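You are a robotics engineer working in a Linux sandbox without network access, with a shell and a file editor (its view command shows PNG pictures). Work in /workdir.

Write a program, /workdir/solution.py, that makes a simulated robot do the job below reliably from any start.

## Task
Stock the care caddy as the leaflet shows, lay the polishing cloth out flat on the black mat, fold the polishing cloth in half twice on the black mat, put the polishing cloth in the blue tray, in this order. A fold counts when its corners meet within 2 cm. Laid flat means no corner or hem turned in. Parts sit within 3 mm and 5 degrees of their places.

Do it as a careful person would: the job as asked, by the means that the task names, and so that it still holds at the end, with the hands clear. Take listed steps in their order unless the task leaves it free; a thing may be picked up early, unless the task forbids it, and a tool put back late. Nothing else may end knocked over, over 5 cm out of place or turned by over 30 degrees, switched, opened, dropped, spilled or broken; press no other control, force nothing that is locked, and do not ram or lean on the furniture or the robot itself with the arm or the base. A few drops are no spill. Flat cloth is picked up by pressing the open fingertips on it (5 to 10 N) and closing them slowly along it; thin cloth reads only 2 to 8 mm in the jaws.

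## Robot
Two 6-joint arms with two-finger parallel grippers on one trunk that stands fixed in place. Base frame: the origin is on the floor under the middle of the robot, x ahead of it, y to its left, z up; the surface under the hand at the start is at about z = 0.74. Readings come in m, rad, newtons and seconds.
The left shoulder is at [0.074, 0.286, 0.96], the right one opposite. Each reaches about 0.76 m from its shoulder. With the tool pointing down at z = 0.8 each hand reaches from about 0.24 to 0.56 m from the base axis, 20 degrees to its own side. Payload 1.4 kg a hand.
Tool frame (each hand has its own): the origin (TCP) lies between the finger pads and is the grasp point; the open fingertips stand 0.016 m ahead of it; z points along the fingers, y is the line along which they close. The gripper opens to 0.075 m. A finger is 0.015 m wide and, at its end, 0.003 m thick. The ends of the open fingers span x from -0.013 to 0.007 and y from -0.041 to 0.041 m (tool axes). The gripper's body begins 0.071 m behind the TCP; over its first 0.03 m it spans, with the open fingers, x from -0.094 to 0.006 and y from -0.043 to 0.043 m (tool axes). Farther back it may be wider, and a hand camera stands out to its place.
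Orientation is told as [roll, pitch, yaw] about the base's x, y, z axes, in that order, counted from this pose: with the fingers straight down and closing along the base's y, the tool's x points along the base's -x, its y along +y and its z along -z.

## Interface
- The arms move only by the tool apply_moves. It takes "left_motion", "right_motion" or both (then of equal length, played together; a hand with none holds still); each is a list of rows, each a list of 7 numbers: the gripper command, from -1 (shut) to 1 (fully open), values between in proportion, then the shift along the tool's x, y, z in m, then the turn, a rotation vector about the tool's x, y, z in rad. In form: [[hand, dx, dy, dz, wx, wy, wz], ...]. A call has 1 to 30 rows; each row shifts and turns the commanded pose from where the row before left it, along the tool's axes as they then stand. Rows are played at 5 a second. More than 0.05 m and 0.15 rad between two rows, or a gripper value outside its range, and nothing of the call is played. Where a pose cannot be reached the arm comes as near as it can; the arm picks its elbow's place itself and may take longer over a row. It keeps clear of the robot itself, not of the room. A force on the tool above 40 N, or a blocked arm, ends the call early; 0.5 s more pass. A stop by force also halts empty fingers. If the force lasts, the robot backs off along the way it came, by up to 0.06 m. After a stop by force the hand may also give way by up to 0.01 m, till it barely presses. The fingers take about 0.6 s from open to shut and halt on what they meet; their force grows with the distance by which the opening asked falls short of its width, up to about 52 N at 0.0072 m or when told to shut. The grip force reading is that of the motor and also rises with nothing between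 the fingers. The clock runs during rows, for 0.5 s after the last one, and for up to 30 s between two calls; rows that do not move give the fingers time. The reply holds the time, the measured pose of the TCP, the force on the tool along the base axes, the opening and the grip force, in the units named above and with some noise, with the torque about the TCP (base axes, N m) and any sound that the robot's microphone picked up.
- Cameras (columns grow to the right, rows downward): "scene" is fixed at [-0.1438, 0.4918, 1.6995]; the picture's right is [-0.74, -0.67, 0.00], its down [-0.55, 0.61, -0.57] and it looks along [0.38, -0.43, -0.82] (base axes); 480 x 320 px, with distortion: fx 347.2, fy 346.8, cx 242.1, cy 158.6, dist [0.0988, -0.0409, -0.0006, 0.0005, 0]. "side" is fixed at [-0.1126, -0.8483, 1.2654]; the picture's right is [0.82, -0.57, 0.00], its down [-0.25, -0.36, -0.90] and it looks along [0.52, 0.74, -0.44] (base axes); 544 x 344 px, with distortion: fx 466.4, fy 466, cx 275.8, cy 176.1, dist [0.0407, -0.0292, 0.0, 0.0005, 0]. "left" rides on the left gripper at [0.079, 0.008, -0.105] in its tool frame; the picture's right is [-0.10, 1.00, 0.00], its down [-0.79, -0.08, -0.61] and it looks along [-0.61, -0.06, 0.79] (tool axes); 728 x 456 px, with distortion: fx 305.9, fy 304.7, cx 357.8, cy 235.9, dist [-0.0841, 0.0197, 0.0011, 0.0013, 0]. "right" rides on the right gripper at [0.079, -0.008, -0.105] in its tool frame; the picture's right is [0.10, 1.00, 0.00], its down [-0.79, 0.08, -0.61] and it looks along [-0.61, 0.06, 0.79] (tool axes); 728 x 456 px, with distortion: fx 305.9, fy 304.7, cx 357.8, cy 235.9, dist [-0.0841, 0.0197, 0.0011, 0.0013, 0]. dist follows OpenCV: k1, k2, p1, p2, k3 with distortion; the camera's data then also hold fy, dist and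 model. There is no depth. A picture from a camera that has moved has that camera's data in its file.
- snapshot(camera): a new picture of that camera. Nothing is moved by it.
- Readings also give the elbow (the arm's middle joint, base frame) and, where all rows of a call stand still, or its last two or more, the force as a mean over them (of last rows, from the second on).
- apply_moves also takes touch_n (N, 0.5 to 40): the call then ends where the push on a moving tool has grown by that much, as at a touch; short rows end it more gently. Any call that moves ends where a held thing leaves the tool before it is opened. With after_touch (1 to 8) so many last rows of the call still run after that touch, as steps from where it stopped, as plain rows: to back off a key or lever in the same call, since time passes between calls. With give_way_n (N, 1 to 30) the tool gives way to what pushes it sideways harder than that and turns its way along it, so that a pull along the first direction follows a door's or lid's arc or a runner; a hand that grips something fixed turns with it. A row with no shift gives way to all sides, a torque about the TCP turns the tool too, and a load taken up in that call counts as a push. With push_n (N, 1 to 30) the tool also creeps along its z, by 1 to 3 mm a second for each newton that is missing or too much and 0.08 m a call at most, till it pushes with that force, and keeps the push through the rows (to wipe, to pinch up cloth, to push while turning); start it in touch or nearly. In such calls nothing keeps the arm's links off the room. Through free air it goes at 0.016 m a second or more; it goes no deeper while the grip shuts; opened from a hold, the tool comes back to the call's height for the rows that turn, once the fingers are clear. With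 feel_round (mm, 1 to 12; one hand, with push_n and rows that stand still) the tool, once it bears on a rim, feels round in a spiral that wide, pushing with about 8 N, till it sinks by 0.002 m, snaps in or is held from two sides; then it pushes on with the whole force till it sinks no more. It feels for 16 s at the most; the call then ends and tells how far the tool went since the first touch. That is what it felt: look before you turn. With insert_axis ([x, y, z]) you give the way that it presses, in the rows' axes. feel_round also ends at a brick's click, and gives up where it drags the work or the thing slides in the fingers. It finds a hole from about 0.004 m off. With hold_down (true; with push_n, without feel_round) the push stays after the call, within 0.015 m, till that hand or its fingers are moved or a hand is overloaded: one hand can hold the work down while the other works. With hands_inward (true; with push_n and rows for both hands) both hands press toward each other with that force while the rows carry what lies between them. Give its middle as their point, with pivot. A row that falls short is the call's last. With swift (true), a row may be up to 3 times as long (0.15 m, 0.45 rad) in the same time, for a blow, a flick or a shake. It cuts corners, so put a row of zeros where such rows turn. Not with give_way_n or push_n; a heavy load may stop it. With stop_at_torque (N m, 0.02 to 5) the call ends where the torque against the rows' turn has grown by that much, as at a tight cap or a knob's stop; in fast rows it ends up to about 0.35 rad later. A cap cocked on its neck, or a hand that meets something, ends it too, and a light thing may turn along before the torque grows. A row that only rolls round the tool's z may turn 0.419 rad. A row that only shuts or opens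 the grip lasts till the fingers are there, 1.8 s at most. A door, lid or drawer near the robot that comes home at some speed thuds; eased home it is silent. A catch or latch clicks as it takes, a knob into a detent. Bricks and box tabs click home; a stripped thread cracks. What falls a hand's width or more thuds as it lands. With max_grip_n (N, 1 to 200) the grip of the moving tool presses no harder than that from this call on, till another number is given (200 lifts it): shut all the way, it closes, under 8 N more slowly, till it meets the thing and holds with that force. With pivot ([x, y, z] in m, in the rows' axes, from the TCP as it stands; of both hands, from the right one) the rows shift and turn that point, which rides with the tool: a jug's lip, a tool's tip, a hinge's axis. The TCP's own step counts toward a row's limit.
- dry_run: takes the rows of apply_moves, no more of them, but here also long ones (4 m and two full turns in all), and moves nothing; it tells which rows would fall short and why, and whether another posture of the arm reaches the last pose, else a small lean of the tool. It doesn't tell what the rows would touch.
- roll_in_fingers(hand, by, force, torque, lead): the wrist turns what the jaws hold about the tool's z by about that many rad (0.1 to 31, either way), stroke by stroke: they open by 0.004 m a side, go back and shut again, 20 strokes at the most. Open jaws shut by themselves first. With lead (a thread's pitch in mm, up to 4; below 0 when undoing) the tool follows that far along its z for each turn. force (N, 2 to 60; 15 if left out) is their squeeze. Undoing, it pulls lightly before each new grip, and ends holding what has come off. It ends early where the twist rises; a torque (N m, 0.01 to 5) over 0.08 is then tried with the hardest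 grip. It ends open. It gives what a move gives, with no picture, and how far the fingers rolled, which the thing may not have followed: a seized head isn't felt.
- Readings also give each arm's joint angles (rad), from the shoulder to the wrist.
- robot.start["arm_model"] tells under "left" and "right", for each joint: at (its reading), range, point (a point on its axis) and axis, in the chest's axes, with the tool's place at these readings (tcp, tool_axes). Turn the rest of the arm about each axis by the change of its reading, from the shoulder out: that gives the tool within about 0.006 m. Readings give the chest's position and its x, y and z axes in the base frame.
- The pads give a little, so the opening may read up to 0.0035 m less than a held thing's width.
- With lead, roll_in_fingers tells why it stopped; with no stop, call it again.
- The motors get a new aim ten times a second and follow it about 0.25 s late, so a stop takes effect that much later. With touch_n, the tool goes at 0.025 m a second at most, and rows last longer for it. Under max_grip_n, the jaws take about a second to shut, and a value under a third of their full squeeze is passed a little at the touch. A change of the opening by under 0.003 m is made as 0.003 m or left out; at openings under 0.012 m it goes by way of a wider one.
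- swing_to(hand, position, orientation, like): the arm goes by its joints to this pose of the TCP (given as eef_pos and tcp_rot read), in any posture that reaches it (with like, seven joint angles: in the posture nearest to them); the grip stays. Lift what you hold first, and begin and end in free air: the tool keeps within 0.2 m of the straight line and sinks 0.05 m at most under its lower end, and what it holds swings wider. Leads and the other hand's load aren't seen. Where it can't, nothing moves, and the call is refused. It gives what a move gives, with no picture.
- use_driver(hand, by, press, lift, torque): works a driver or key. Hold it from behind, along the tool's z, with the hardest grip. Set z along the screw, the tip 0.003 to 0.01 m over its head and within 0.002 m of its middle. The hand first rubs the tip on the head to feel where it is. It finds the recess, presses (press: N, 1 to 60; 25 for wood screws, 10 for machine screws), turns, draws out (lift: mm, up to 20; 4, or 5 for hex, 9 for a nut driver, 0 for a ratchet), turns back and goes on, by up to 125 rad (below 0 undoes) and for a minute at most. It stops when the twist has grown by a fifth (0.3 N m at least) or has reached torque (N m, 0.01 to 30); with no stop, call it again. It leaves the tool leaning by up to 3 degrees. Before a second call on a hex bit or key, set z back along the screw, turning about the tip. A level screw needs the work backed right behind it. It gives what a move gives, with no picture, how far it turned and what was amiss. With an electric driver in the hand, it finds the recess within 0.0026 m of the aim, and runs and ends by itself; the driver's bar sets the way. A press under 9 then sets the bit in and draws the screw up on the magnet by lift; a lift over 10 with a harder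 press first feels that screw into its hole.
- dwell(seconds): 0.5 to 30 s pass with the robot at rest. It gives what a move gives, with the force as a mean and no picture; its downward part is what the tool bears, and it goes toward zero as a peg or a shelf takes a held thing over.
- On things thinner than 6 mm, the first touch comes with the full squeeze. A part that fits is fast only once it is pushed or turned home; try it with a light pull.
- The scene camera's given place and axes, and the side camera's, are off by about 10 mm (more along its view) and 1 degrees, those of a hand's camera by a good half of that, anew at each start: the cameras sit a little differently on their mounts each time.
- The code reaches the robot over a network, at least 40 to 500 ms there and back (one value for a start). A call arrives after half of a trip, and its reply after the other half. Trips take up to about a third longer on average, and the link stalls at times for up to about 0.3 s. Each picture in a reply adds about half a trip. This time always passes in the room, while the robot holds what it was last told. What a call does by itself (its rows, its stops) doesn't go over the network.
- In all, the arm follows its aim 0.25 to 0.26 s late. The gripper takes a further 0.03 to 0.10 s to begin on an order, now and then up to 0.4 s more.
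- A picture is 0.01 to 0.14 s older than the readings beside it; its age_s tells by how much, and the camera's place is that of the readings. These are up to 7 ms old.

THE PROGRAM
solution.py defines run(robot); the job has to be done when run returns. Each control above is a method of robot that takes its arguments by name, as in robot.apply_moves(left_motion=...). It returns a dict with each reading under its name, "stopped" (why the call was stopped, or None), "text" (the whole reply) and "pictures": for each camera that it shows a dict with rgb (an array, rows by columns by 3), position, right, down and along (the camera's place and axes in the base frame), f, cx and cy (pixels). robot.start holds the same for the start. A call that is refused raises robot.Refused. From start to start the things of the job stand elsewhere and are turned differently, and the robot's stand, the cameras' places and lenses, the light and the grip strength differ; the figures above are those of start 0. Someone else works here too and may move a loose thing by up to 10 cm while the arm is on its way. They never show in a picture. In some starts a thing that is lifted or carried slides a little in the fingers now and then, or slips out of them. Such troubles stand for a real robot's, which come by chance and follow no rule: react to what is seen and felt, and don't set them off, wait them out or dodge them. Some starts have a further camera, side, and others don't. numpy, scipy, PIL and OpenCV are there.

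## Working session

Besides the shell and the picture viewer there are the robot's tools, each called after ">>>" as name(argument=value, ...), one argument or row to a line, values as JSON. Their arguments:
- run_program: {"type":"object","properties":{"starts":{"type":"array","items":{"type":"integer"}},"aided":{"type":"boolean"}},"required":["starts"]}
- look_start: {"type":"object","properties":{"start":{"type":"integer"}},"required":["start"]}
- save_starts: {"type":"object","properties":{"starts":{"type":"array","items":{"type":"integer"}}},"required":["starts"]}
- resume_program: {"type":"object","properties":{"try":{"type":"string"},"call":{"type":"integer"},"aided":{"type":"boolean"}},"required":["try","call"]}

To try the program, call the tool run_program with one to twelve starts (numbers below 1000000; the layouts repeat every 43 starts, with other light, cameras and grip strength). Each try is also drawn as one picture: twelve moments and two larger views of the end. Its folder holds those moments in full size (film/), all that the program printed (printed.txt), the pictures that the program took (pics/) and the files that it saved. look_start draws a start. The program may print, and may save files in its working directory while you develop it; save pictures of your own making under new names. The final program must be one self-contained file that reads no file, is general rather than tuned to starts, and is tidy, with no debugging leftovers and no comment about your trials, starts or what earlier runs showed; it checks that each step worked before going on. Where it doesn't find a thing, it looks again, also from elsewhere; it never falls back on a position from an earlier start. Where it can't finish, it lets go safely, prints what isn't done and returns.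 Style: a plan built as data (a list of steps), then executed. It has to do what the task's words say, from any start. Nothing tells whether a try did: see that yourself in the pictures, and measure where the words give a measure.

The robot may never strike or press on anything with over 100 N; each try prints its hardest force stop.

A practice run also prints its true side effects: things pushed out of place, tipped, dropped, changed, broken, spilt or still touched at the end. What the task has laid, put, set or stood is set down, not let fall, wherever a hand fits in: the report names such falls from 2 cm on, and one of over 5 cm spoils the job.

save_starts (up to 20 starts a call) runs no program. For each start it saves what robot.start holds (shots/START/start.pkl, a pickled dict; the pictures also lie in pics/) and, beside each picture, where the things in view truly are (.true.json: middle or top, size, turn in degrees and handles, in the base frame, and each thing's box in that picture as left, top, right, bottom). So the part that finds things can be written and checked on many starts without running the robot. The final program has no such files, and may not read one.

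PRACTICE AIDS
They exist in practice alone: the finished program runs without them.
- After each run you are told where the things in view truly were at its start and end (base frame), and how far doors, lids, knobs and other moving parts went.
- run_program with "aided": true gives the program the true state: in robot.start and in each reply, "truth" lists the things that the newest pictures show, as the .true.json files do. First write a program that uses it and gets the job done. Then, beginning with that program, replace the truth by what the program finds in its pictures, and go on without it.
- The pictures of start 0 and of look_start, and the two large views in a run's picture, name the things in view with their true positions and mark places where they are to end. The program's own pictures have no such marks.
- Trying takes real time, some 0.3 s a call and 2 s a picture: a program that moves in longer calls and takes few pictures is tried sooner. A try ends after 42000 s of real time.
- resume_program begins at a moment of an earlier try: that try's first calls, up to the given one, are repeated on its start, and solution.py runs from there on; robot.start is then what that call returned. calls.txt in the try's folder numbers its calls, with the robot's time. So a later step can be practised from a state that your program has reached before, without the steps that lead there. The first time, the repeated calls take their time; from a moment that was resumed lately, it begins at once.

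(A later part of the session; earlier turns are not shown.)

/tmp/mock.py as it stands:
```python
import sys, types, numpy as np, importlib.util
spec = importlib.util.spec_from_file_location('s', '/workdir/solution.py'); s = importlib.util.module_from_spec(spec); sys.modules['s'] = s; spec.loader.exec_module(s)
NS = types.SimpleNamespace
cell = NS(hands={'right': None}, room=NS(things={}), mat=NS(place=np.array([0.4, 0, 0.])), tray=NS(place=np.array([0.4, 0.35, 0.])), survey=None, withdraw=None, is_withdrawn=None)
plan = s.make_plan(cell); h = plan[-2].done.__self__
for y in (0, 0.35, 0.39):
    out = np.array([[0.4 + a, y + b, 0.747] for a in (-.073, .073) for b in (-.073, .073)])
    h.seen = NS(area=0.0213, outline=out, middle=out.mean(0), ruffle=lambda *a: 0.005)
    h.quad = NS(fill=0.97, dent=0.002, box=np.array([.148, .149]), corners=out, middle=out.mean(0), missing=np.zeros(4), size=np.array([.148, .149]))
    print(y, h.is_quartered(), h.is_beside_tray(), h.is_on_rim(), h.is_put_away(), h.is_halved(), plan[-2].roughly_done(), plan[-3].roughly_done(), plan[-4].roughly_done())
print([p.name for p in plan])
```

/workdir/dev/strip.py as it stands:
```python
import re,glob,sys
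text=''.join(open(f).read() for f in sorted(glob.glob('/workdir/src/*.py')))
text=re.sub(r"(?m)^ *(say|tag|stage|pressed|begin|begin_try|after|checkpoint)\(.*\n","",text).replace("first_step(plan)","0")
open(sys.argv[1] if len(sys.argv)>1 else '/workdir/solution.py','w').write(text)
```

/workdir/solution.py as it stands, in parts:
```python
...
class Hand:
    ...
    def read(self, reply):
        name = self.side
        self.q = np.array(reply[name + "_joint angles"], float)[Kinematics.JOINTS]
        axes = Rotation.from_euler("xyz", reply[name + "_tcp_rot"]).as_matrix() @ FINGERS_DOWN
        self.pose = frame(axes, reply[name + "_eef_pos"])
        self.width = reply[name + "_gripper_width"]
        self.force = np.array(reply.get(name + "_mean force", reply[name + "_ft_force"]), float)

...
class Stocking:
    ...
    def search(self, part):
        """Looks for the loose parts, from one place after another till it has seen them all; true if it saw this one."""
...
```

```bash
cd /workdir; sed -i '1i """Stocks the care caddy, lays the polishing cloth out flat, folds it twice and puts it in the blue tray."""\n' src/a_base.py; python3 dev/strip.py; python3 -m py_compile solution.py && ./py /tmp/mock.py | head -3; head -5 solution.py; cp solution.py dev/solution_182.py
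```

```text
0 True True False False False False True False
0.35 False False False True False True True False
0.39 False False True False False True True False
"""Stocks the care caddy, lays the polishing cloth out flat, folds it twice and puts it in the blue tray."""

import contextlib
import dataclasses
import itertools
```

>>> run_program(
  starts=[1001,1005,1008,1012,1015,1019,1022,1026,1030,1033,1037,1040],
  aided=false,
)

```text
start 1001: the program ran to its end; ended at 1595 s after 984 calls; force stops 0; side effects: none; picture: runs/182_start1001/film.png
truly, at the start (base frame, m): floor oil bottle middle [0.396, -0.382, 0.79], turned -71.0 degrees; beeswax jar middle [0.357, -0.251, 0.76], turned -92.0 degrees; felt buffer middle [0.27, -0.161, 0.764], turned -46.0 degrees; light stain pot middle [0.27, -0.324, 0.763], turned 178.0 degrees; dark stain pot middle [0.349, -0.177, 0.763], turned 33.0 degrees; polishing cloth middle [0.57, 0.461, 0.761], its own corners [[0.537, 0.453, 0.741], [0.571, 0.369, 0.741], [0.518, 0.409, 0.758], [0.655, 0.545, 0.741]], 20% lying open; black mat top [0.403, 0.08, 0.744], turned -90.0 degrees; tray top [0.364, 0.423, 0.744], turned -93.0 degrees; yellow lead middle [0.281, -0.56, 0.743]; yellow plug middle [0.38, -0.53, 0.747], turned -90.0 degrees; yellow plug middle [0.38, -0.59, 0.747], turned -90.0 degrees; gypsum cube middle [0.473, -0.598, 0.775], turned -90.0 degrees; blue tray middle [0.364, 0.423, 0.75], turned -93.0 degrees; red plug middle [0.38, -0.674, 0.747], turned -90.0 degrees; cement cube middle [0.473, -0.676, 0.775], turned -90.0 degrees; care caddy middle [0.473, -0.245, 0.753], turned -90.0 degrees
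truly, at the end (base frame, m): floor oil bottle middle [0.503, -0.199, 0.802], turned -45.0 degrees; beeswax jar middle [0.501, -0.28, 0.772], turned -113.0 degrees; felt buffer middle [0.438, -0.191, 0.776], turned -123.0 degrees; light stain pot middle [0.435, -0.253, 0.775], turned -169.0 degrees; dark stain pot middle [0.435, -0.306, 0.775], turned -37.0 degrees; polishing cloth middle [0.354, 0.439, 0.748], its own corners [[0.427, 0.376, 0.756], [0.42, 0.371, 0.745], [0.414, 0.368, 0.747], [0.416, 0.371, 0.745]], 27% lying open; black mat top [0.403, 0.08, 0.744], turned -90.0 degrees; tray top [0.364, 0.423, 0.744], turned -93.0 degrees; blue tray middle [0.364, 0.423, 0.75], turned -93.0 degrees; shipping label middle [0.373, 0.705, 0.815], turned -90.0 degrees; label feeder middle [0.399, 0.705, 0.777], turned -90.0 degrees; care caddy middle [0.473, -0.245, 0.753], turned -90.0 degrees; yellow plug middle [0.38, -0.53, 0.747], turned -90.0 degrees; yellow lead middle [0.281, -0.56, 0.743]; yellow plug middle [0.38, -0.59, 0.747], turned -90.0 degrees; gypsum cube middle [0.473, -0.598, 0.775], turned -90.0 degrees
Not done well enough, so the cloth is laid out again: fold the polishing cloth in half again
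fold the polishing cloth in half again: the finger pushed the cloth along
Not done well enough, so the cloth is laid out again: fold the polishing cloth in half again
fold the polishing cloth in half again: the finger pushed the cloth along
fold the polishing cloth in half again: the finger pushed the cloth along
fold the polishing cloth in half again: the finger pushed the cloth along
Not done well enough, so the cloth is laid out again: fold the polishing cloth in half again
fold the polishing cloth in half again: the finger pushed the cloth along
Only roughly done, with no time to start over: put the polishing cloth in the blue tray

start 1005: the program ran to its end; ended at 766 s after 541 calls; force stops 0; side effects: none; picture: runs/182_start1005/film.png
truly, at the start (base frame, m): floor oil bottle middle [0.284, -0.37, 0.79], turned 11.0 degrees; beeswax jar middle [0.386, -0.521, 0.76], turned -122.0 degrees; felt buffer middle [0.316, -0.277, 0.764], turned 179.0 degrees; light stain pot middle [0.292, -0.46, 0.763], turned 91.0 degrees; dark stain pot middle [0.354, -0.451, 0.763], turned 8.0 degrees; polishing cloth middle [0.545, 0.357, 0.76], its own corners [[0.506, 0.346, 0.741], [0.556, 0.248, 0.741], [0.494, 0.32, 0.746], [0.612, 0.441, 0.742]], 21% lying open; black mat top [0.403, -0.02, 0.744], turned -90.0 degrees; tray top [0.335, 0.317, 0.744], turned -89.0 degrees; care caddy middle [0.473, -0.345, 0.753], turned -90.0 degrees; blue tray middle [0.335, 0.317, 0.75], turned -89.0 degrees; leaflet middle [0.7, -0.258, 0.873], turned -92.0 degrees
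truly, at the end (base frame, m): floor oil bottle middle [0.499, -0.299, 0.802], turned 25.0 degrees; beeswax jar middle [0.499, -0.381, 0.772], turned -129.0 degrees; felt buffer middle [0.438, -0.291, 0.776], turned 161.0 degrees; light stain pot middle [0.433, -0.352, 0.775], turned 72.0 degrees; dark stain pot middle [0.433, -0.405, 0.775], turned -12.0 degrees; polishing cloth middle [0.353, 0.323, 0.748], its own corners [[0.424, 0.27, 0.753], [0.425, 0.276, 0.762], [0.428, 0.256, 0.745], [0.429, 0.255, 0.747]], 27% lying open; black mat top [0.403, -0.02, 0.744], turned -90.0 degrees; tray top [0.335, 0.317, 0.744], turned -89.0 degrees; blue tray middle [0.335, 0.317, 0.75], turned -89.0 degrees; shipping label middle [0.373, 0.605, 0.815], turned -90.0 degrees; label feeder middle [0.399, 0.605, 0.777], turned -90.0 degrees; care caddy middle [0.473, -0.345, 0.753], turned -90.0 degrees; yellow plug middle [0.38, -0.63, 0.747], turned -90.0 degrees; yellow lead middle [0.281, -0.66, 0.743]; yellow plug middle [0.38, -0.69, 0.747], turned -90.0 degrees; gypsum cube middle [0.473, -0.698, 0.775], turned -90.0 degrees
lay the polishing cloth out flat on the black mat: the polishing cloth lies where the hands cannot take it
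lay the polishing cloth out flat on the black mat: the cloth did not come up in the fingers

start 1008: the program ran to its end; ended at 903 s after 665 calls; force stops 0; side effects: none; picture: runs/182_start1008/film.png
truly, at the start (base frame, m): floor oil bottle middle [0.464, -0.472, 0.79], turned 162.0 degrees; beeswax jar middle [0.391, -0.268, 0.76], turned -98.0 degrees; felt buffer middle [0.429, -0.359, 0.764], turned 169.0 degrees; light stain pot middle [0.34, -0.362, 0.763], turned 16.0 degrees; dark stain pot middle [0.362, -0.462, 0.763], turned 46.0 degrees; polishing cloth middle [0.645, 0.309, 0.76], its own corners [[0.613, 0.287, 0.741], [0.688, 0.234, 0.741], [0.597, 0.26, 0.754], [0.688, 0.392, 0.744]], 19% lying open; black mat top [0.503, -0.02, 0.744], turned -90.0 degrees; tray top [0.441, 0.325, 0.744], turned -80.0 degrees; blue tray middle [0.441, 0.325, 0.75], turned -80.0 degrees; yellow lead middle [0.381, -0.66, 0.743]; yellow plug middle [0.48, -0.63, 0.747], turned -90.0 degrees; yellow plug middle [0.48, -0.69, 0.747], turned -90.0 degrees; care caddy middle [0.573, -0.345, 0.753], turned -90.0 degrees
truly, at the end (base frame, m): floor oil bottle middle [0.6, -0.299, 0.802], turned 140.0 degrees; beeswax jar middle [0.595, -0.378, 0.772], turned -51.0 degrees; felt buffer middle [0.535, -0.291, 0.776], turned 164.0 degrees; light stain pot middle [0.53, -0.352, 0.775], turned -8.0 degrees; dark stain pot middle [0.531, -0.405, 0.775], turned 31.0 degrees; polishing cloth middle [0.515, 0.354, 0.748], its own corners [[0.611, 0.335, 0.751], [0.609, 0.336, 0.755], [0.608, 0.341, 0.745], [0.609, 0.338, 0.749]], 27% lying open; black mat top [0.503, -0.02, 0.744], turned -90.0 degrees; tray top [0.529, 0.346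, 0.744], turned -55.0 degrees; shipping label middle [0.473, 0.605, 0.815], turned -90.0 degrees; yellow lead middle [0.381, -0.66, 0.743]; blue tray middle [0.529, 0.346, 0.75], turned -55.0 degrees; yellow plug middle [0.48, -0.63, 0.747], turned -90.0 degrees; label feeder middle [0.499, 0.605, 0.777], turned -90.0 degrees; care caddy middle [0.571, -0.345, 0.753], turned -90.0 degrees; yellow plug middle [0.48, -0.69, 0.747], turned -90.0 degrees; gypsum cube middle [0.573, -0.698, 0.775], turned -90.0 degrees
fold the polishing cloth in half again: the finger pushed the cloth along
fold the polishing cloth in half again: the finger pushed the cloth along
fold the polishing cloth in half again: the finger pushed the cloth along
Not done well enough, so the cloth is laid out again: fold the polishing cloth in half again
fold the polishing cloth in half again: the finger pushed the cloth along
fold the polishing cloth in half again: the finger pushed the cloth along
fold the polishing cloth in half again: the finger pushed the cloth along
Not done well enough, so the cloth is laid out again: fold the polishing cloth in half again

start 1012: the program ran to its end; ended at 1942 s after 1459 calls; force stops 0; side effects: none; picture: runs/182_start1012/film.png
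truly, at the start (base frame, m): floor oil bottle middle [0.246, -0.345, 0.79], turned -121.0 degrees; beeswax jar middle [0.306, -0.458, 0.76], turned 75.0 degrees; felt buffer middle [0.271, -0.59, 0.764], turned 68.0 degrees; light stain pot middle [0.228, -0.51, 0.763], turned 67.0 degrees; dark stain pot middle [0.197, -0.606, 0.763], turned -174.0 degrees; polishing cloth middle [0.494, 0.247, 0.759], its own corners [[0.462, 0.207, 0.742], [0.538, 0.169, 0.741], [0.485, 0.202, 0.787], [0.511, 0.376, 0.742]], 26% lying open; black mat top [0.353, -0.12, 0.744], turned -90.0 degrees; tray top [0.31, 0.215, 0.744], turned -87.0 degrees; care caddy middle [0.423, -0.445, 0.753], turned -90.0 degrees; blue tray middle [0.31, 0.215, 0.75], turned -87.0 degrees; yellow plug middle [0.33, -0.73, 0.747], turned -90.0 degrees; leaflet middle [0.657, -0.304, 0.873], turned -93.0 degrees
truly, at the end (base frame, m): floor oil bottle middle [0.452, -0.4, 0.802], turned -107.0 degrees; beeswax jar middle [0.45, -0.481, 0.772], turned 54.0 degrees; felt buffer middle [0.386, -0.391, 0.776], turned 121.0 degrees; light stain pot middle [0.383, -0.453, 0.775], turned 63.0 degrees; dark stain pot middle [0.384, -0.507, 0.775], turned -140.0 degrees; polishing cloth middle [0.4, -0.12, 0.746], its own corners [[0.259, -0.264, 0.746], [0.532, -0.25, 0.745], [0.54, 0.023, 0.752], [0.256, 0.02, 0.745]], 99% lying open; black mat top [0.353, -0.12, 0.744], turned -90.0 degrees; tray top [0.31, 0.215, 0.744], turned -87.0 degrees; blue tray middle [0.31, 0.215, 0.75], turned -87.0 degrees; shipping label middle [0.323, 0.505, 0.815], turned -90.0 degrees; care caddy middle [0.423, -0.445, 0.753], turned -90.0 degrees; label feeder middle [0.349, 0.505, 0.777], turned -90.0 degrees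; yellow plug middle [0.33, -0.73, 0.747], turned -90.0 degrees; yellow lead middle [0.231, -0.76, 0.743]; yellow plug middle [0.33, -0.79, 0.747], turned -90.0 degrees; gypsum cube middle [0.423, -0.798, 0.775], turned -90.0 degrees
Not done well enough, so the cloth is laid out again: fold the polishing cloth in half again
lay the polishing cloth out flat on the black mat: the cloth is not where it was seen
lay the polishing cloth out flat on the black mat: the hands cannot get at the cloth there
lay the polishing cloth out flat on the black mat: the cloth did not come up in the fingers
lay the polishing cloth out flat on the black mat: the hands cannot get at the cloth there
Stopped, since a step could not be finished. Not done: lay the polishing cloth out flat on the black mat; fold the polishing cloth in half; fold the polishing cloth in half again; put the polishing cloth in the blue tray

start 1015: the program ran to its end; ended at 663 s after 523 calls; force stops 0; side effects: none; picture: runs/182_start1015/film.png
truly, at the start (base frame, m): floor oil bottle middle [0.409, -0.253, 0.79], turned 106.0 degrees; beeswax jar middle [0.311, -0.474, 0.76], turned 161.0 degrees; felt buffer middle [0.358, -0.329, 0.764], turned -81.0 degrees; light stain pot middle [0.292, -0.22, 0.763], turned 81.0 degrees; dark stain pot middle [0.296, -0.278, 0.763], turned 59.0 degrees; polishing cloth middle [0.561, 0.4, 0.76], its own corners [[0.517, 0.393, 0.741], [0.567, 0.305, 0.741], [0.547, 0.323, 0.784], [0.602, 0.533, 0.741]], 23% lying open; black mat top [0.453, 0.03, 0.744], turned -90.0 degrees; tray top [0.381, 0.387, 0.744], turned -82.0 degrees; blue tray middle [0.381, 0.387, 0.75], turned -82.0 degrees; care caddy middle [0.523, -0.295, 0.753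], turned -90.0 degrees
truly, at the end (base frame, m): floor oil bottle middle [0.549, -0.25, 0.802], turned 80.0 degrees; beeswax jar middle [0.546, -0.33, 0.772], turned 132.0 degrees; felt buffer middle [0.488, -0.24, 0.776], turned -83.0 degrees; light stain pot middle [0.484, -0.304, 0.775], turned -13.0 degrees; dark stain pot middle [0.484, -0.355, 0.775], turned 46.0 degrees; polishing cloth middle [0.374, 0.411, 0.748], its own corners [[0.453, 0.354, 0.752], [0.449, 0.354, 0.745], [0.448, 0.348, 0.746], [0.447, 0.348, 0.749]], 27% lying open; black mat top [0.453, 0.03, 0.744], turned -90.0 degrees; tray top [0.381, 0.387, 0.744], turned -82.0 degrees; blue tray middle [0.381, 0.387, 0.75], turned -82.0 degrees; shipping label middle [0.423, 0.655, 0.815], turned -90.0 degrees; yellow lead middle [0.331, -0.61, 0.743]; yellow plug middle [0.43, -0.58, 0.747], turned -90.0 degrees; label feeder middle [0.449, 0.655, 0.777], turned -90.0 degrees; care caddy middle [0.522, -0.295, 0.753], turned -90.0 degrees; yellow plug middle [0.43, -0.64, 0.747], turned -90.0 degrees; gypsum cube middle [0.523, -0.648, 0.775], turned -90.0 degrees
fold the polishing cloth in half again: the finger pushed the cloth along

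start 1019: the program ran to its end; ended at 1602 s after 1007 calls; force stops 0; side effects: none; picture: runs/182_start1019/film.png
truly, at the start (base frame, m): floor oil bottle middle [0.304, -0.214, 0.79], turned -55.0 degrees; beeswax jar middle [0.226, -0.223, 0.76], turned -151.0 degrees; felt buffer middle [0.303, -0.372, 0.764], turned -85.0 degrees; light stain pot middle [0.216, -0.138, 0.763], turned 167.0 degrees; dark stain pot middle [0.194, -0.335, 0.763], turned -154.0 degrees; polishing cloth middle [0.502, 0.385, 0.762], its own corners [[0.465, 0.382, 0.741], [0.512, 0.298, 0.741], [0.453, 0.37, 0.744], [0.581, 0.486, 0.741]], 21% lying open; black mat top [0.353, 0.08, 0.744], turned -90.0 degrees; tray top [0.301, 0.409, 0.744], turned -97.0 degrees; care caddy middle [0.423, -0.245, 0.753], turned -90.0 degrees; blue tray middle [0.301, 0.409, 0.75], turned -97.0 degrees
truly, at the end (base frame, m): floor oil bottle middle [0.452, -0.201, 0.802], turned -61.0 degrees; beeswax jar middle [0.45, -0.279, 0.772], turned 121.0 degrees; felt buffer middle [0.389, -0.19, 0.776], turned -51.0 degrees; light stain pot middle [0.383, -0.251, 0.775], turned -155.0 degrees; dark stain pot middle [0.383, -0.303, 0.775], turned 114.0 degrees; polishing cloth middle [0.297, 0.427, 0.748], its own corners [[0.35, 0.347, 0.747], [0.351, 0.348, 0.752], [0.356, 0.354, 0.761], [0.351, 0.349, 0.745]], 27% lying open; black mat top [0.353, 0.08, 0.744], turned -90.0 degrees; tray top [0.301, 0.409, 0.744], turned -97.0 degrees; blue tray middle [0.301, 0.409, 0.75], turned -97.0 degrees; shipping label middle [0.323, 0.705, 0.815], turned -90.0 degrees; care caddy middle [0.423, -0.245, 0.753], turned -90.0 degrees; label feeder middle [0.349,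 0.705, 0.777], turned -90.0 degrees; yellow plug middle [0.33, -0.53, 0.747], turned -90.0 degrees; yellow lead middle [0.231, -0.56, 0.743]; yellow plug middle [0.33, -0.59, 0.747], turned -90.0 degrees; gypsum cube middle [0.423, -0.598, 0.775], turned -90.0 degrees
Not done well enough, so the cloth is laid out again: fold the polishing cloth in half again
Not done well enough, so the cloth is laid out again: fold the polishing cloth in half
lay the polishing cloth out flat on the black mat: the cloth did not come up in the fingers

start 1022: the program ran to its end; ended at 709 s after 391 calls; force stops 0; side effects: none; picture: runs/182_start1022/film.png
truly, at the start (base frame, m): floor oil bottle middle [0.376, -0.426, 0.79], turned -166.0 degrees; beeswax jar middle [0.276, -0.441, 0.76], turned 175.0 degrees; felt buffer middle [0.195, -0.436, 0.764], turned -21.0 degrees; light stain pot middle [0.315, -0.267, 0.763], turned 128.0 degrees; dark stain pot middle [0.219, -0.336, 0.763], turned 97.0 degrees; polishing cloth middle [0.537, 0.375, 0.76], its own corners [[0.484, 0.345, 0.741], [0.537, 0.248, 0.741], [0.473, 0.335, 0.766], [0.591, 0.465, 0.741]], 22% lying open; black mat top [0.353, 0.03, 0.744], turned -90.0 degrees; tray top [0.315, 0.39, 0.744], turned -88.0 degrees; care caddy middle [0.423, -0.295, 0.753], turned -90.0 degrees; leaflet middle [0.662, -0.139, 0.873], turned -91.0 degrees; blue tray middle [0.315, 0.39, 0.75], turned -88.0 degrees; yellow plug middle [0.33, -0.58, 0.747], turned -90.0 degrees
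truly, at the end (base frame, m): floor oil bottle middle [0.452, -0.25, 0.802], turned -137.0 degrees; beeswax jar middle [0.451, -0.33, 0.772], turned -148.0 degrees; felt buffer middle [0.387, -0.242, 0.776], turned -67.0 degrees; light stain pot middle [0.385, -0.304, 0.775], turned 74.0 degrees; dark stain pot middle [0.385, -0.354, 0.775], turned 91.0 degrees; polishing cloth middle [0.31, 0.4, 0.748], its own corners [[0.381, 0.335, 0.748], [0.38, 0.332, 0.753], [0.379, 0.337, 0.756], [0.381, 0.336, 0.745]], 26% lying open; black mat top [0.353, 0.03, 0.744], turned -90.0 degrees; tray top [0.315, 0.39, 0.744], turned -88.0 degrees; blue tray middle [0.315, 0.39, 0.75], turned -88.0 degrees; shipping label middle [0.323, 0.655, 0.815], turned -90.0 degrees; care caddy middle [0.423, -0.295, 0.753], turned -90.0 degrees; label feeder middle [0.349, 0.655, 0.777], turned -90.0 degrees; yellow plug middle [0.33, -0.58, 0.747], turned -90.0 degrees; yellow lead middle [0.231, -0.61, 0.743]; yellow plug middle [0.33, -0.64, 0.747], turned -90.0 degrees; gypsum cube middle [0.423, -0.648, 0.775], turned -90.0 degrees

start 1026: the program ran to its end; ended at 523 s after 376 calls; force stops 0; side effects: none; picture: runs/182_start1026/film.png
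truly, at the start (base frame, m): floor oil bottle middle [0.354, -0.282, 0.79], turned -73.0 degrees; beeswax jar middle [0.329, -0.418, 0.76], turned -105.0 degrees; felt buffer middle [0.312, -0.513, 0.764], turned 85.0 degrees; light stain pot middle [0.251, -0.36, 0.763], turned 113.0 degrees; dark stain pot middle [0.328, -0.347, 0.763], turned 71.0 degrees; polishing cloth middle [0.529, 0.252, 0.761], its own corners [[0.491, 0.242, 0.741], [0.538, 0.161, 0.741], [0.473, 0.196, 0.77], [0.61, 0.338, 0.741]], 22% lying open; black mat top [0.403, -0.07, 0.744], turned -90.0 degrees; tray top [0.352, 0.247, 0.744], turned -89.0 degrees; care caddy middle [0.473, -0.395, 0.753], turned -90.0 degrees; blue tray middle [0.352, 0.247, 0.75], turned -89.0 degrees
truly, at the end (base frame, m): floor oil bottle middle [0.502, -0.35, 0.802], turned -84.0 degrees; beeswax jar middle [0.501, -0.431, 0.772], turned -128.0 degrees; felt buffer middle [0.438, -0.34, 0.776], turned 118.0 degrees; light stain pot middle [0.435, -0.402, 0.775], turned 144.0 degrees; dark stain pot middle [0.435, -0.455, 0.775], turned 27.0 degrees; polishing cloth middle [0.344, 0.27, 0.748], its own corners [[0.409, 0.199, 0.751], [0.406, 0.201, 0.745], [0.414, 0.203, 0.756], [0.409, 0.201, 0.756]], 26% lying open; black mat top [0.403, -0.07, 0.744], turned -90.0 degrees; tray top [0.353, 0.247, 0.744], turned -88.0 degrees; blue tray middle [0.353, 0.247, 0.75], turned -88.0 degrees; shipping label middle [0.373, 0.555, 0.815], turned -90.0 degrees; care caddy middle [0.473, -0.395, 0.753], turned -90.0 degrees; yellow plug middle [0.38, -0.68, 0.747], turned -90.0 degrees; label feeder middle [0.399, 0.555, 0.777], turned -90.0 degrees; yellow lead middle [0.281, -0.71, 0.743]; yellow plug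 middle [0.38, -0.74, 0.747], turned -90.0 degrees; gypsum cube middle [0.473, -0.748, 0.775], turned -90.0 degrees

start 1030: the program ran to its end; ended at 1582 s after 941 calls; force stops 0; side effects: none; picture: runs/182_start1030/film.png
truly, at the start (base frame, m): floor oil bottle middle [0.419, -0.391, 0.79], turned -77.0 degrees; beeswax jar middle [0.362, -0.301, 0.76], turned 154.0 degrees; felt buffer middle [0.352, -0.401, 0.764], turned 90.0 degrees; light stain pot middle [0.374, -0.487, 0.763], turned 121.0 degrees; dark stain pot middle [0.442, -0.28, 0.763], turned 119.0 degrees; polishing cloth middle [0.672, 0.341, 0.765], its own corners [[0.628, 0.325, 0.741], [0.681, 0.271, 0.741], [0.612, 0.31, 0.772], [0.658, 0.422, 0.741]], 19% lying open; black mat top [0.503, -0.02, 0.744], turned -90.0 degrees; tray top [0.443, 0.323, 0.744], turned -97.0 degrees; blue tray middle [0.443, 0.323, 0.75], turned -97.0 degrees; care caddy middle [0.573, -0.345, 0.753], turned -90.0 degrees
truly, at the end (base frame, m): floor oil bottle middle [0.6, -0.299, 0.802], turned -63.0 degrees; beeswax jar middle [0.596, -0.377, 0.772], turned -154.0 degrees; felt buffer middle [0.538, -0.29, 0.776], turned 95.0 degrees; light stain pot middle [0.534, -0.352, 0.775], turned 115.0 degrees; dark stain pot middle [0.532, -0.404, 0.775], turned 88.0 degrees; polishing cloth middle [0.44, -0.031, 0.751], its own corners [[0.548, -0.091, 0.759], [0.434, 0.138, 0.763], [0.56, -0.088, 0.745], [0.3, -0.153, 0.762]], 47% lying open; black mat top [0.503, -0.02, 0.744], turned -90.0 degrees; tray top [0.46, 0.322, 0.744], turned -92.0 degrees; blue tray middle [0.46, 0.322, 0.75], turned -92.0 degrees; shipping label middle [0.473, 0.605, 0.815], turned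 -90.0 degrees; yellow lead middle [0.381, -0.66, 0.743]; label feeder middle [0.499, 0.605, 0.777], turned -90.0 degrees; yellow plug middle [0.48, -0.63, 0.747], turned -90.0 degrees; care caddy middle [0.573, -0.345, 0.753], turned -90.0 degrees; yellow plug middle [0.48, -0.69, 0.747], turned -90.0 degrees
Not done well enough, so the cloth is laid out again: fold the polishing cloth in half
fold the polishing cloth in half again: the finger pushed the cloth along
fold the polishing cloth in half again: the finger pushed the cloth along
fold the polishing cloth in half again: the finger pushed the cloth along
Not done well enough, so the cloth is laid out again: fold the polishing cloth in half again
Stopped, since a step could not be finished. Not done: lay the polishing cloth out flat on the black mat; fold the polishing cloth in half; fold the polishing cloth in half again; put the polishing cloth in the blue tray

start 1033: the program ran to its end; ended at 1151 s after 764 calls; force stops 0; side effects: none; picture: runs/182_start1033/film.png
truly, at the start (base frame, m): floor oil bottle middle [0.496, -0.47, 0.79], turned -82.0 degrees; beeswax jar middle [0.398, -0.307, 0.76], turned -86.0 degrees; felt buffer middle [0.374, -0.43, 0.764], turned 149.0 degrees; light stain pot middle [0.309, -0.308, 0.763], turned 63.0 degrees; dark stain pot middle [0.312, -0.244, 0.763], turned -3.0 degrees; polishing cloth middle [0.656, 0.312, 0.762], its own corners [[0.618, 0.295, 0.741], [0.689, 0.221, 0.741], [0.615, 0.256, 0.757], [0.686, 0.434, 0.741]], 21% lying open; black mat top [0.453, -0.02, 0.744], turned -90.0 degrees; tray top [0.409, 0.331, 0.744], turned -96.0 degrees; care caddy middle [0.523, -0.345, 0.753], turned -90.0 degrees; blue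 tray middle [0.409, 0.331, 0.75], turned -96.0 degrees
truly, at the end (base frame, m): floor oil bottle middle [0.551, -0.299, 0.802], turned -61.0 degrees; beeswax jar middle [0.55, -0.379, 0.772], turned -140.0 degrees; felt buffer middle [0.487, -0.291, 0.776], turned 157.0 degrees; light stain pot middle [0.484, -0.353, 0.775], turned 43.0 degrees; dark stain pot middle [0.485, -0.404, 0.775], turned -59.0 degrees; polishing cloth middle [0.404, 0.359, 0.749], its own corners [[0.468, 0.286, 0.761], [0.477, 0.303, 0.745], [0.475, 0.299, 0.746], [0.469, 0.288, 0.749]], 25% lying open; black mat top [0.453, -0.02, 0.744], turned -90.0 degrees; tray top [0.414, 0.34, 0.744], turned -92.0 degrees; blue tray middle [0.414, 0.34, 0.75], turned -92.0 degrees; shipping label middle [0.423, 0.605, 0.815], turned -90.0 degrees; yellow lead middle [0.331, -0.66, 0.743]; yellow plug middle [0.43, -0.63, 0.747], turned -90.0 degrees; label feeder middle [0.449, 0.605, 0.777], turned -90.0 degrees; care caddy middle [0.523, -0.345, 0.753], turned -90.0 degrees; yellow plug middle [0.43, -0.69, 0.747], turned -90.0 degrees; gypsum cube middle [0.523, -0.698, 0.775], turned -90.0 degrees
Not done well enough, so the cloth is laid out again: put the polishing cloth in the blue tray
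Not done well enough, so the cloth is laid out again: fold the polishing cloth in half again
Not done well enough, so the cloth is laid out again: put the polishing cloth in the blue tray

start 1037: the program ran to its end; ended at 1784 s after 1331 calls; force stops 1, the hardest at 40 N; side effects: none; picture: runs/182_start1037/film.png
truly, at the start (base frame, m): floor oil bottle middle [0.219, -0.456, 0.79], turned -174.0 degrees; beeswax jar middle [0.288, -0.432, 0.76], turned 9.0 degrees; felt buffer middle [0.3, -0.551, 0.764], turned -9.0 degrees; light stain pot middle [0.24, -0.352, 0.763], turned -49.0 degrees; dark stain pot middle [0.279, -0.297, 0.763], turned -172.0 degrees; polishing cloth middle [0.47, 0.301, 0.76], its own corners [[0.431, 0.285, 0.741], [0.487, 0.192, 0.741], [0.421, 0.252, 0.747], [0.538, 0.385, 0.743]], 22% lying open; black mat top [0.353, -0.07, 0.744], turned -90.0 degrees; tray top [0.283, 0.285, 0.744], turned -92.0 degrees; care caddy middle [0.423, -0.395, 0.753], turned -90.0 degrees; blue tray middle [0.283, 0.285, 0.75], turned -92.0 degrees; leaflet middle [0.679, -0.193, 0.873], turned -100.0 degrees
truly, at the end (base frame, m): floor oil bottle middle [0.452, -0.35, 0.802], turned 176.0 degrees; beeswax jar middle [0.448, -0.429, 0.772], turned -10.0 degrees; felt buffer middle [0.387, -0.34, 0.776], turned 28.0 degrees; light stain pot middle [0.383, -0.403, 0.775], turned -21.0 degrees; dark stain pot middle [0.385, -0.456, 0.775], turned 177.0 degrees; polishing cloth middle [0.262, 0.314, 0.75], its own corners [[0.323, 0.243, 0.745], [0.327, 0.249, 0.756], [0.325, 0.241, 0.755], [0.325, 0.241, 0.746]], 25% lying open; black mat top [0.353, -0.07, 0.744], turned -90.0 degrees; tray top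 [0.283, 0.285, 0.744], turned -92.0 degrees; blue tray middle [0.283, 0.285, 0.75], turned -92.0 degrees; shipping label middle [0.323, 0.555, 0.815], turned -90.0 degrees; label feeder middle [0.349, 0.555, 0.777], turned -90.0 degrees; care caddy middle [0.423, -0.395, 0.753], turned -90.0 degrees; yellow plug middle [0.33, -0.68, 0.747], turned -90.0 degrees; yellow lead middle [0.231, -0.71, 0.743]; yellow plug middle [0.33, -0.74, 0.747], turned -90.0 degrees; gypsum cube middle [0.423, -0.748, 0.775], turned -90.0 degrees
Not done well enough, so the cloth is laid out again: fold the polishing cloth in half again
Not done well enough, so the cloth is laid out again: fold the polishing cloth in half again
Not done well enough, so the cloth is laid out again: fold the polishing cloth in half again
lay the polishing cloth out flat on the black mat: the cloth is not where it was seen
lay the polishing cloth out flat on the black mat: the cloth is not where it was seen
lay the polishing cloth out flat on the black mat: the cloth is not where it was seen
Only roughly done, with no time to start over: put the polishing cloth in the blue tray

start 1040: the program ran to its end; ended at 1191 s after 798 calls; force stops 0; side effects: none; picture: runs/182_start1040/film.png
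truly, at the start (base frame, m): floor oil bottle middle [0.314, -0.403, 0.79], turned -117.0 degrees; beeswax jar middle [0.422, -0.539, 0.76], turned 117.0 degrees; felt buffer middle [0.393, -0.356, 0.764], turned 5.0 degrees; light stain pot middle [0.314, -0.329, 0.763], turned 89.0 degrees; dark stain pot middle [0.355, -0.461, 0.763], turned -173.0 degrees; polishing cloth middle [0.61, 0.236, 0.764], its own corners [[0.577, 0.231, 0.741], [0.613, 0.154, 0.741], [0.541, 0.197, 0.779], [0.698, 0.308, 0.741]], 18% lying open; black mat top [0.453, -0.07, 0.744], turned -90.0 degrees; tray top [0.41, 0.253, 0.744], turned -87.0 degrees; blue tray middle [0.41, 0.253, 0.75], turned -87.0 degrees; care caddy middle [0.523, -0.395, 0.753], turned -90.0 degrees
truly, at the end (base frame, m): floor oil bottle middle [0.55, -0.349, 0.802], turned -101.0 degrees; beeswax jar middle [0.547, -0.427, 0.772], turned 91.0 degrees; felt buffer middle [0.488, -0.341, 0.776], turned 8.0 degrees; light stain pot middle [0.485, -0.403, 0.775], turned 79.0 degrees; dark stain pot middle [0.484, -0.455, 0.775], turned 166.0 degrees; polishing cloth middle [0.419, 0.282, 0.749], its own corners [[0.499, 0.231, 0.745], [0.497, 0.232, 0.747], [0.501, 0.229, 0.753], [0.499, 0.231, 0.762]], 25% lying open; black mat top [0.453, -0.07, 0.744], turned -90.0 degrees; tray top [0.418, 0.252, 0.744], turned -84.0 degrees; blue tray middle [0.418, 0.252, 0.75], turned -84.0 degrees; shipping label middle [0.423, 0.555, 0.815], turned -90.0 degrees; yellow lead middle [0.331, -0.71, 0.743]; yellow plug middle [0.43, -0.68, 0.747], turned -90.0 degrees; label feeder middle [0.449, 0.555, 0.777], turned -90.0 degrees; care caddy middle [0.523, -0.395, 0.753], turned -90.0 degrees; yellow plug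 middle [0.43, -0.74, 0.747], turned -90.0 degrees; gypsum cube middle [0.523, -0.748, 0.775], turned -90.0 degrees
fold the polishing cloth in half again: the finger pushed the cloth along
Not done well enough, so the cloth is laid out again: put the polishing cloth in the blue tray
Not done well enough, so the cloth is laid out again: fold the polishing cloth in half
Not done well enough, so the cloth is laid out again: fold the polishing cloth in half
Not done well enough, so the cloth is laid out again: fold the polishing cloth in half
Not done well enough, so the cloth is laid out again: fold the polishing cloth in half
Not done well enough, so the cloth is laid out again: fold the polishing cloth in half
Not done well enough, so the cloth is laid out again: fold the polishing cloth in half
```

```bash
cd /workdir; sed -n '/^# The leaflet.s plan/,+10p' solution.py; cat > /tmp/meas.py <<'EOF'
import numpy as np, itertools, re
src = open('/workdir/solution.py').read()
HOLES = eval(re.search(r'(?s)\nHOLES = (\{.*?\})\n', src)[1])
names = ['floor oil bottle', 'beeswax jar', 'felt buffer', 'light stain pot', 'dark stain pot']
D = {
1001: ([.473,-.245], [[.503,-.199],[.501,-.28],[.438,-.191],[.435,-.253],[.435,-.306]], [[0.427,0.376,0.756],[0.42,0.371,0.745],[0.414,0.368,0.747],[0.416,0.371,0.745]]),
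1005: ([.473,-.345], [[.499,-.299],[.499,-.381],[.438,-.291],[.433,-.352],[.433,-.405]], [[0.424,0.27,0.753],[0.425,0.276,0.762],[0.428,0.256,0.745],[0.429,0.255,0.747]]),
1008: ([.571,-.345], [[.6,-.299],[.595,-.378],[.535,-.291],[.53,-.352],[.531,-.405]], [[0.611,0.335,0.751],[0.609,0.336,0.755],[0.608,0.341,0.745],[0.609,0.338,0.749]]),
1012: ([.423,-.445], [[.452,-.4],[.45,-.481],[.386,-.391],[.383,-.453],[.384,-.507]], None),
1015: ([.522,-.295], [[.549,-.25],[.546,-.33],[.488,-.24],[.484,-.304],[.484,-.355]], [[0.453,0.354,0.752],[0.449,0.354,0.745],[0.448,0.348,0.746],[0.447,0.348,0.749]]),
1019: ([.423,-.245], [[.452,-.201],[.45,-.279],[.389,-.19],[.383,-.251],[.383,-.303]], [[0.35,0.347,0.747],[0.351,0.348,0.752],[0.356,0.354,0.761],[0.351,0.349,0.745]]),
1022: ([.423,-.295], [[.452,-.25],[.451,-.33],[.387,-.242],[.385,-.304],[.385,-.354]], [[0.381,0.335,0.748],[0.38,0.332,0.753],[0.379,0.337,0.756],[0.381,0.336,0.745]]),
1026: ([.473,-.395], [[.502,-.35],[.501,-.431],[.438,-.34],[.435,-.402],[.435,-.455]], [[0.409,0.199,0.751],[0.406,0.201,0.745],[0.414,0.203,0.756],[0.409,0.201,0.756]]),
1030: ([.573,-.345], [[.6,-.299],[.596,-.377],[.538,-.29],[.534,-.352],[.532,-.404]], None),
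1033: ([.523,-.345], [[.551,-.299],[.55,-.379],[.487,-.291],[.484,-.353],[.485,-.404]], [[0.468,0.286,0.761],[0.477,0.303,0.745],[0.475,0.299,0.746],[0.469,0.288,0.749]]),
1037: ([.423,-.395], [[.452,-.35],[.448,-.429],[.387,-.34],[.383,-.403],[.385,-.456]], [[0.323,0.243,0.745],[0.327,0.249,0.756],[0.325,0.241,0.755],[0.325,0.241,0.746]]),
1040: ([.523,-.395], [[.55,-.349],[.547,-.427],[.488,-.341],[.485,-.403],[.484,-.455]], [[0.499,0.231,0.745],[0.497,0.232,0.747],[0.501,0.229,0.753],[0.499,0.231,0.762]]),
}
for s, (c, parts, k) in D.items():
    off = [round(1000 * np.linalg.norm(np.array(p) - c - np.array(HOLES[n][:2])), 1) for n, p in zip(names, parts)]
    k = k and np.array(k)
    print(s, 'parts off', off, '' if k is None else 'corners 3D %.1f level %.1f' % tuple(1000 * max(np.linalg.norm((a - b)[:n]) for a, b in itertools.combinations(k, 2)) for n in (3, 2)))
EOF
python3 /tmp/meas.py; for s in 1008 1030 1012 1040; do ls runs/182_start$s/pics | wc -l; done; ls runs/182_start1008/pics | tail -5; cat runs/182_start1040/printed.txt | wc -l
```

```text
# The leaflet's plan: each part's hole as (x, y, radius) from the caddy's middle, x away from the robot.
HOLES = {"floor oil bottle": (0.028, 0.045, 0.0197), "beeswax jar": (0.026, -0.034, 0.0277),
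         "felt buffer": (-0.036, 0.054, 0.0227), "light stain pot": (-0.040, -0.008, 0.0157),
         "dark stain pot": (-0.040, -0.060, 0.0157)}
HOLE_DEPTH = 0.014


def circle(count):
    angles = np.linspace(0, 2 * math.pi, count, endpoint=False)
    return np.column_stack([np.cos(angles), np.sin(angles), np.zeros(count)])

1001 parts off [np.float64(2.2), np.float64(2.2), np.float64(1.0), np.float64(2.0), np.float64(2.2)] corners 3D 17.7 level 15.3
1005 parts off [np.float64(2.2), np.float64(2.0), np.float64(1.0), np.float64(1.0), np.float64(0.0)] corners 3D 26.4 level 21.4
1008 parts off [np.float64(1.4), np.float64(2.2), np.float64(0.0), np.float64(1.4), np.float64(0.0)] corners 3D 11.2 level 6.7
1012 parts off [np.float64(1.0), np.float64(2.2), np.float64(1.0), np.float64(0.0), np.float64(2.2)] 
1015 parts off [np.float64(1.0), np.float64(2.2), np.float64(2.2), np.float64(2.2), np.float64(2.0)] corners 3D 9.8 level 8.5
1019 parts off [np.float64(1.4), np.float64(1.0), np.float64(2.2), np.float64(2.0), np.float64(2.0)] corners 3D 17.5 level 9.2
1022 parts off [np.float64(1.0), np.float64(2.2), np.float64(1.0), np.float64(2.2), np.float64(2.2)] corners 3D 11.2 level 5.1
1026 parts off [np.float64(1.0), np.float64(2.8), np.float64(1.4), np.float64(2.2), np.float64(2.0)] corners 3D 13.7 level 8.2
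1030 parts off [np.float64(1.4), np.float64(3.6), np.float64(1.4), np.float64(1.4), np.float64(1.4)] 
1033 parts off [np.float64(1.0), np.float64(1.0), np.float64(0.0), np.float64(1.0), np.float64(2.2)] corners 3D 25.0 level 19.2
1037 parts off [np.float64(1.0), np.float64(1.0), np.float64(1.0), np.float64(0.0), np.float64(2.2)] corners 3D 13.2 level 8.2
1040 parts off [np.float64(1.4), np.float64(2.8), np.float64(1.0), np.float64(2.0), np.float64(1.0)] corners 3D 17.0 level 5.0
318
376
558
348
705_left.png
716_left.json
716_left.png
718_left.json
718_left.png
8
```

View /workdir/runs/182_start1008/film.png

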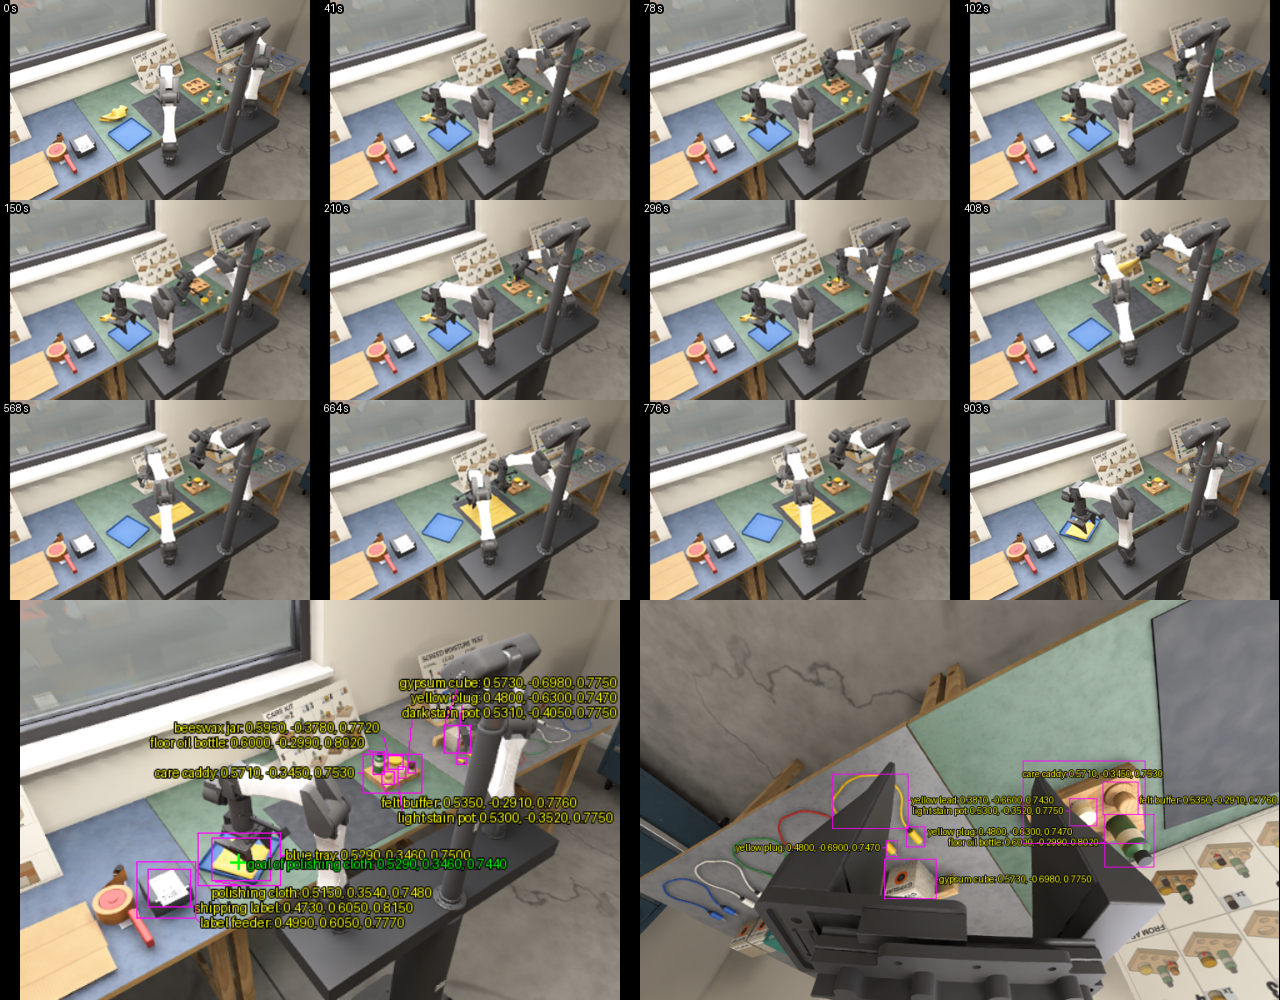

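```bash
cd /workdir; sed -n '/^class View/,/def project/p' solution.py | head -50; sed -n '/^def sight/,/^$/p' solution.py; cat runs/182_start1005/pics/$(ls runs/182_start1005/pics | grep json | sort -n | tail -1); echo; cat > /tmp/sheet.py <<'EOF'
import glob, cv2, numpy as np, os
ims = []
for s in (1005, 1033, 1001, 1037, 1008, 1015, 1019, 1022, 1026, 1040):
    f = sorted(glob.glob(f'/workdir/runs/182_start{s}/pics/*_left.png'), key=lambda p: int(os.path.basename(p).split('_')[0]))
    im = cv2.imread(f[-1]); b, g, r = cv2.split(im.astype(int)); m = ((r - b > 60) & (g - b > 45)).astype(np.uint8)
    n, lab, st, c = cv2.connectedComponentsWithStats(m); x, y = c[1 + np.argmax(st[1:, 4])].astype(int)
    im = cv2.copyMakeBorder(im, 120, 120, 120, 120, cv2.BORDER_CONSTANT)[y:y + 240, x:x + 240]
    im = cv2.resize(im, (360, 360), interpolation=cv2.INTER_CUBIC); cv2.putText(im, str(s), (5, 22), 0, 0.8, (0, 0, 255), 2); ims.append(im)
cv2.imwrite('/workdir/view/final182.png', np.vstack([np.hstack(ims[:5]), np.hstack(ims[5:])]))
EOF
./py /tmp/sheet.py
```

```text
class View:
    """A picture with its lens, and the camera's pose (right, down, along) in the base frame."""

    def __init__(self, picture):
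        self.rgb = np.ascontiguousarray(picture["rgb"], np.uint8)
        self.height, self.width = self.rgb.shape[:2]
        self.focal = np.array([picture["f"], picture.get("fy", picture["f"])], float)
        self.centre = np.array([picture["cx"], picture["cy"]], float)
        self.dist = np.array(picture.get("dist", np.zeros(5)), float)
        axes = np.column_stack([picture["right"], picture["down"], picture["along"]])
        self.told = frame(Rotation.from_matrix(axes).as_matrix(), picture["position"])
        self.pose = self.told.copy()
        self.hidden = np.zeros((self.height, self.width), bool)
        self.images = {}

    def cached(self, convert):
        if convert not in self.images:
            self.images[convert] = convert(self.rgb)
        return self.images[convert]

    def lens(self, local):
        """Pixels of points given in the camera's own axes; nan where they are far out of sight."""
        depth = np.maximum(local[..., 2], 1e-6)
        x, y = local[..., 0] / depth, local[..., 1] / depth
        r2 = x * x + y * y
        k1, k2, p1, p2, k3 = self.dist
        gain = np.where(r2 < 4.0, 1 + r2 * (k1 + r2 * (k2 + r2 * k3)), np.nan)
        u = x * gain + 2 * p1 * x * y + p2 * (r2 + 2 * x * x)
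        v = y * gain + p1 * (r2 + 2 * y * y) + 2 * p2 * x * y
        return np.stack([u, v], -1) * self.focal + self.centre

    def project(self, points, pose=None):
def sight(view, landmark, place, reaches, spread, hidden=False, starts=None):
    """Shifts the hand (tool axes) till the landmark's outline lies on the picture's edges."""
    ahead = inverse(view.tool) @ level_frame(place)
    return match_outline(view, landmark, lambda six: inverse(nudge(six) @ view.mount) @ ahead, reaches, spread, hidden, starts)

{"position": [0.1882, 0.4183, 1.0755], "right": [0.4622, 0.8868, -0.0075], "down": [0.6866, -0.3524, 0.636], "along": [0.5613, -0.2991, -0.7717], "f": 305.9, "cx": 357.8, "cy": 235.9, "fy": 304.7, "dist": [-0.0841, 0.0197, 0.0011, 0.0013, 0], "model": "radial", "age_s": 0.023}
```

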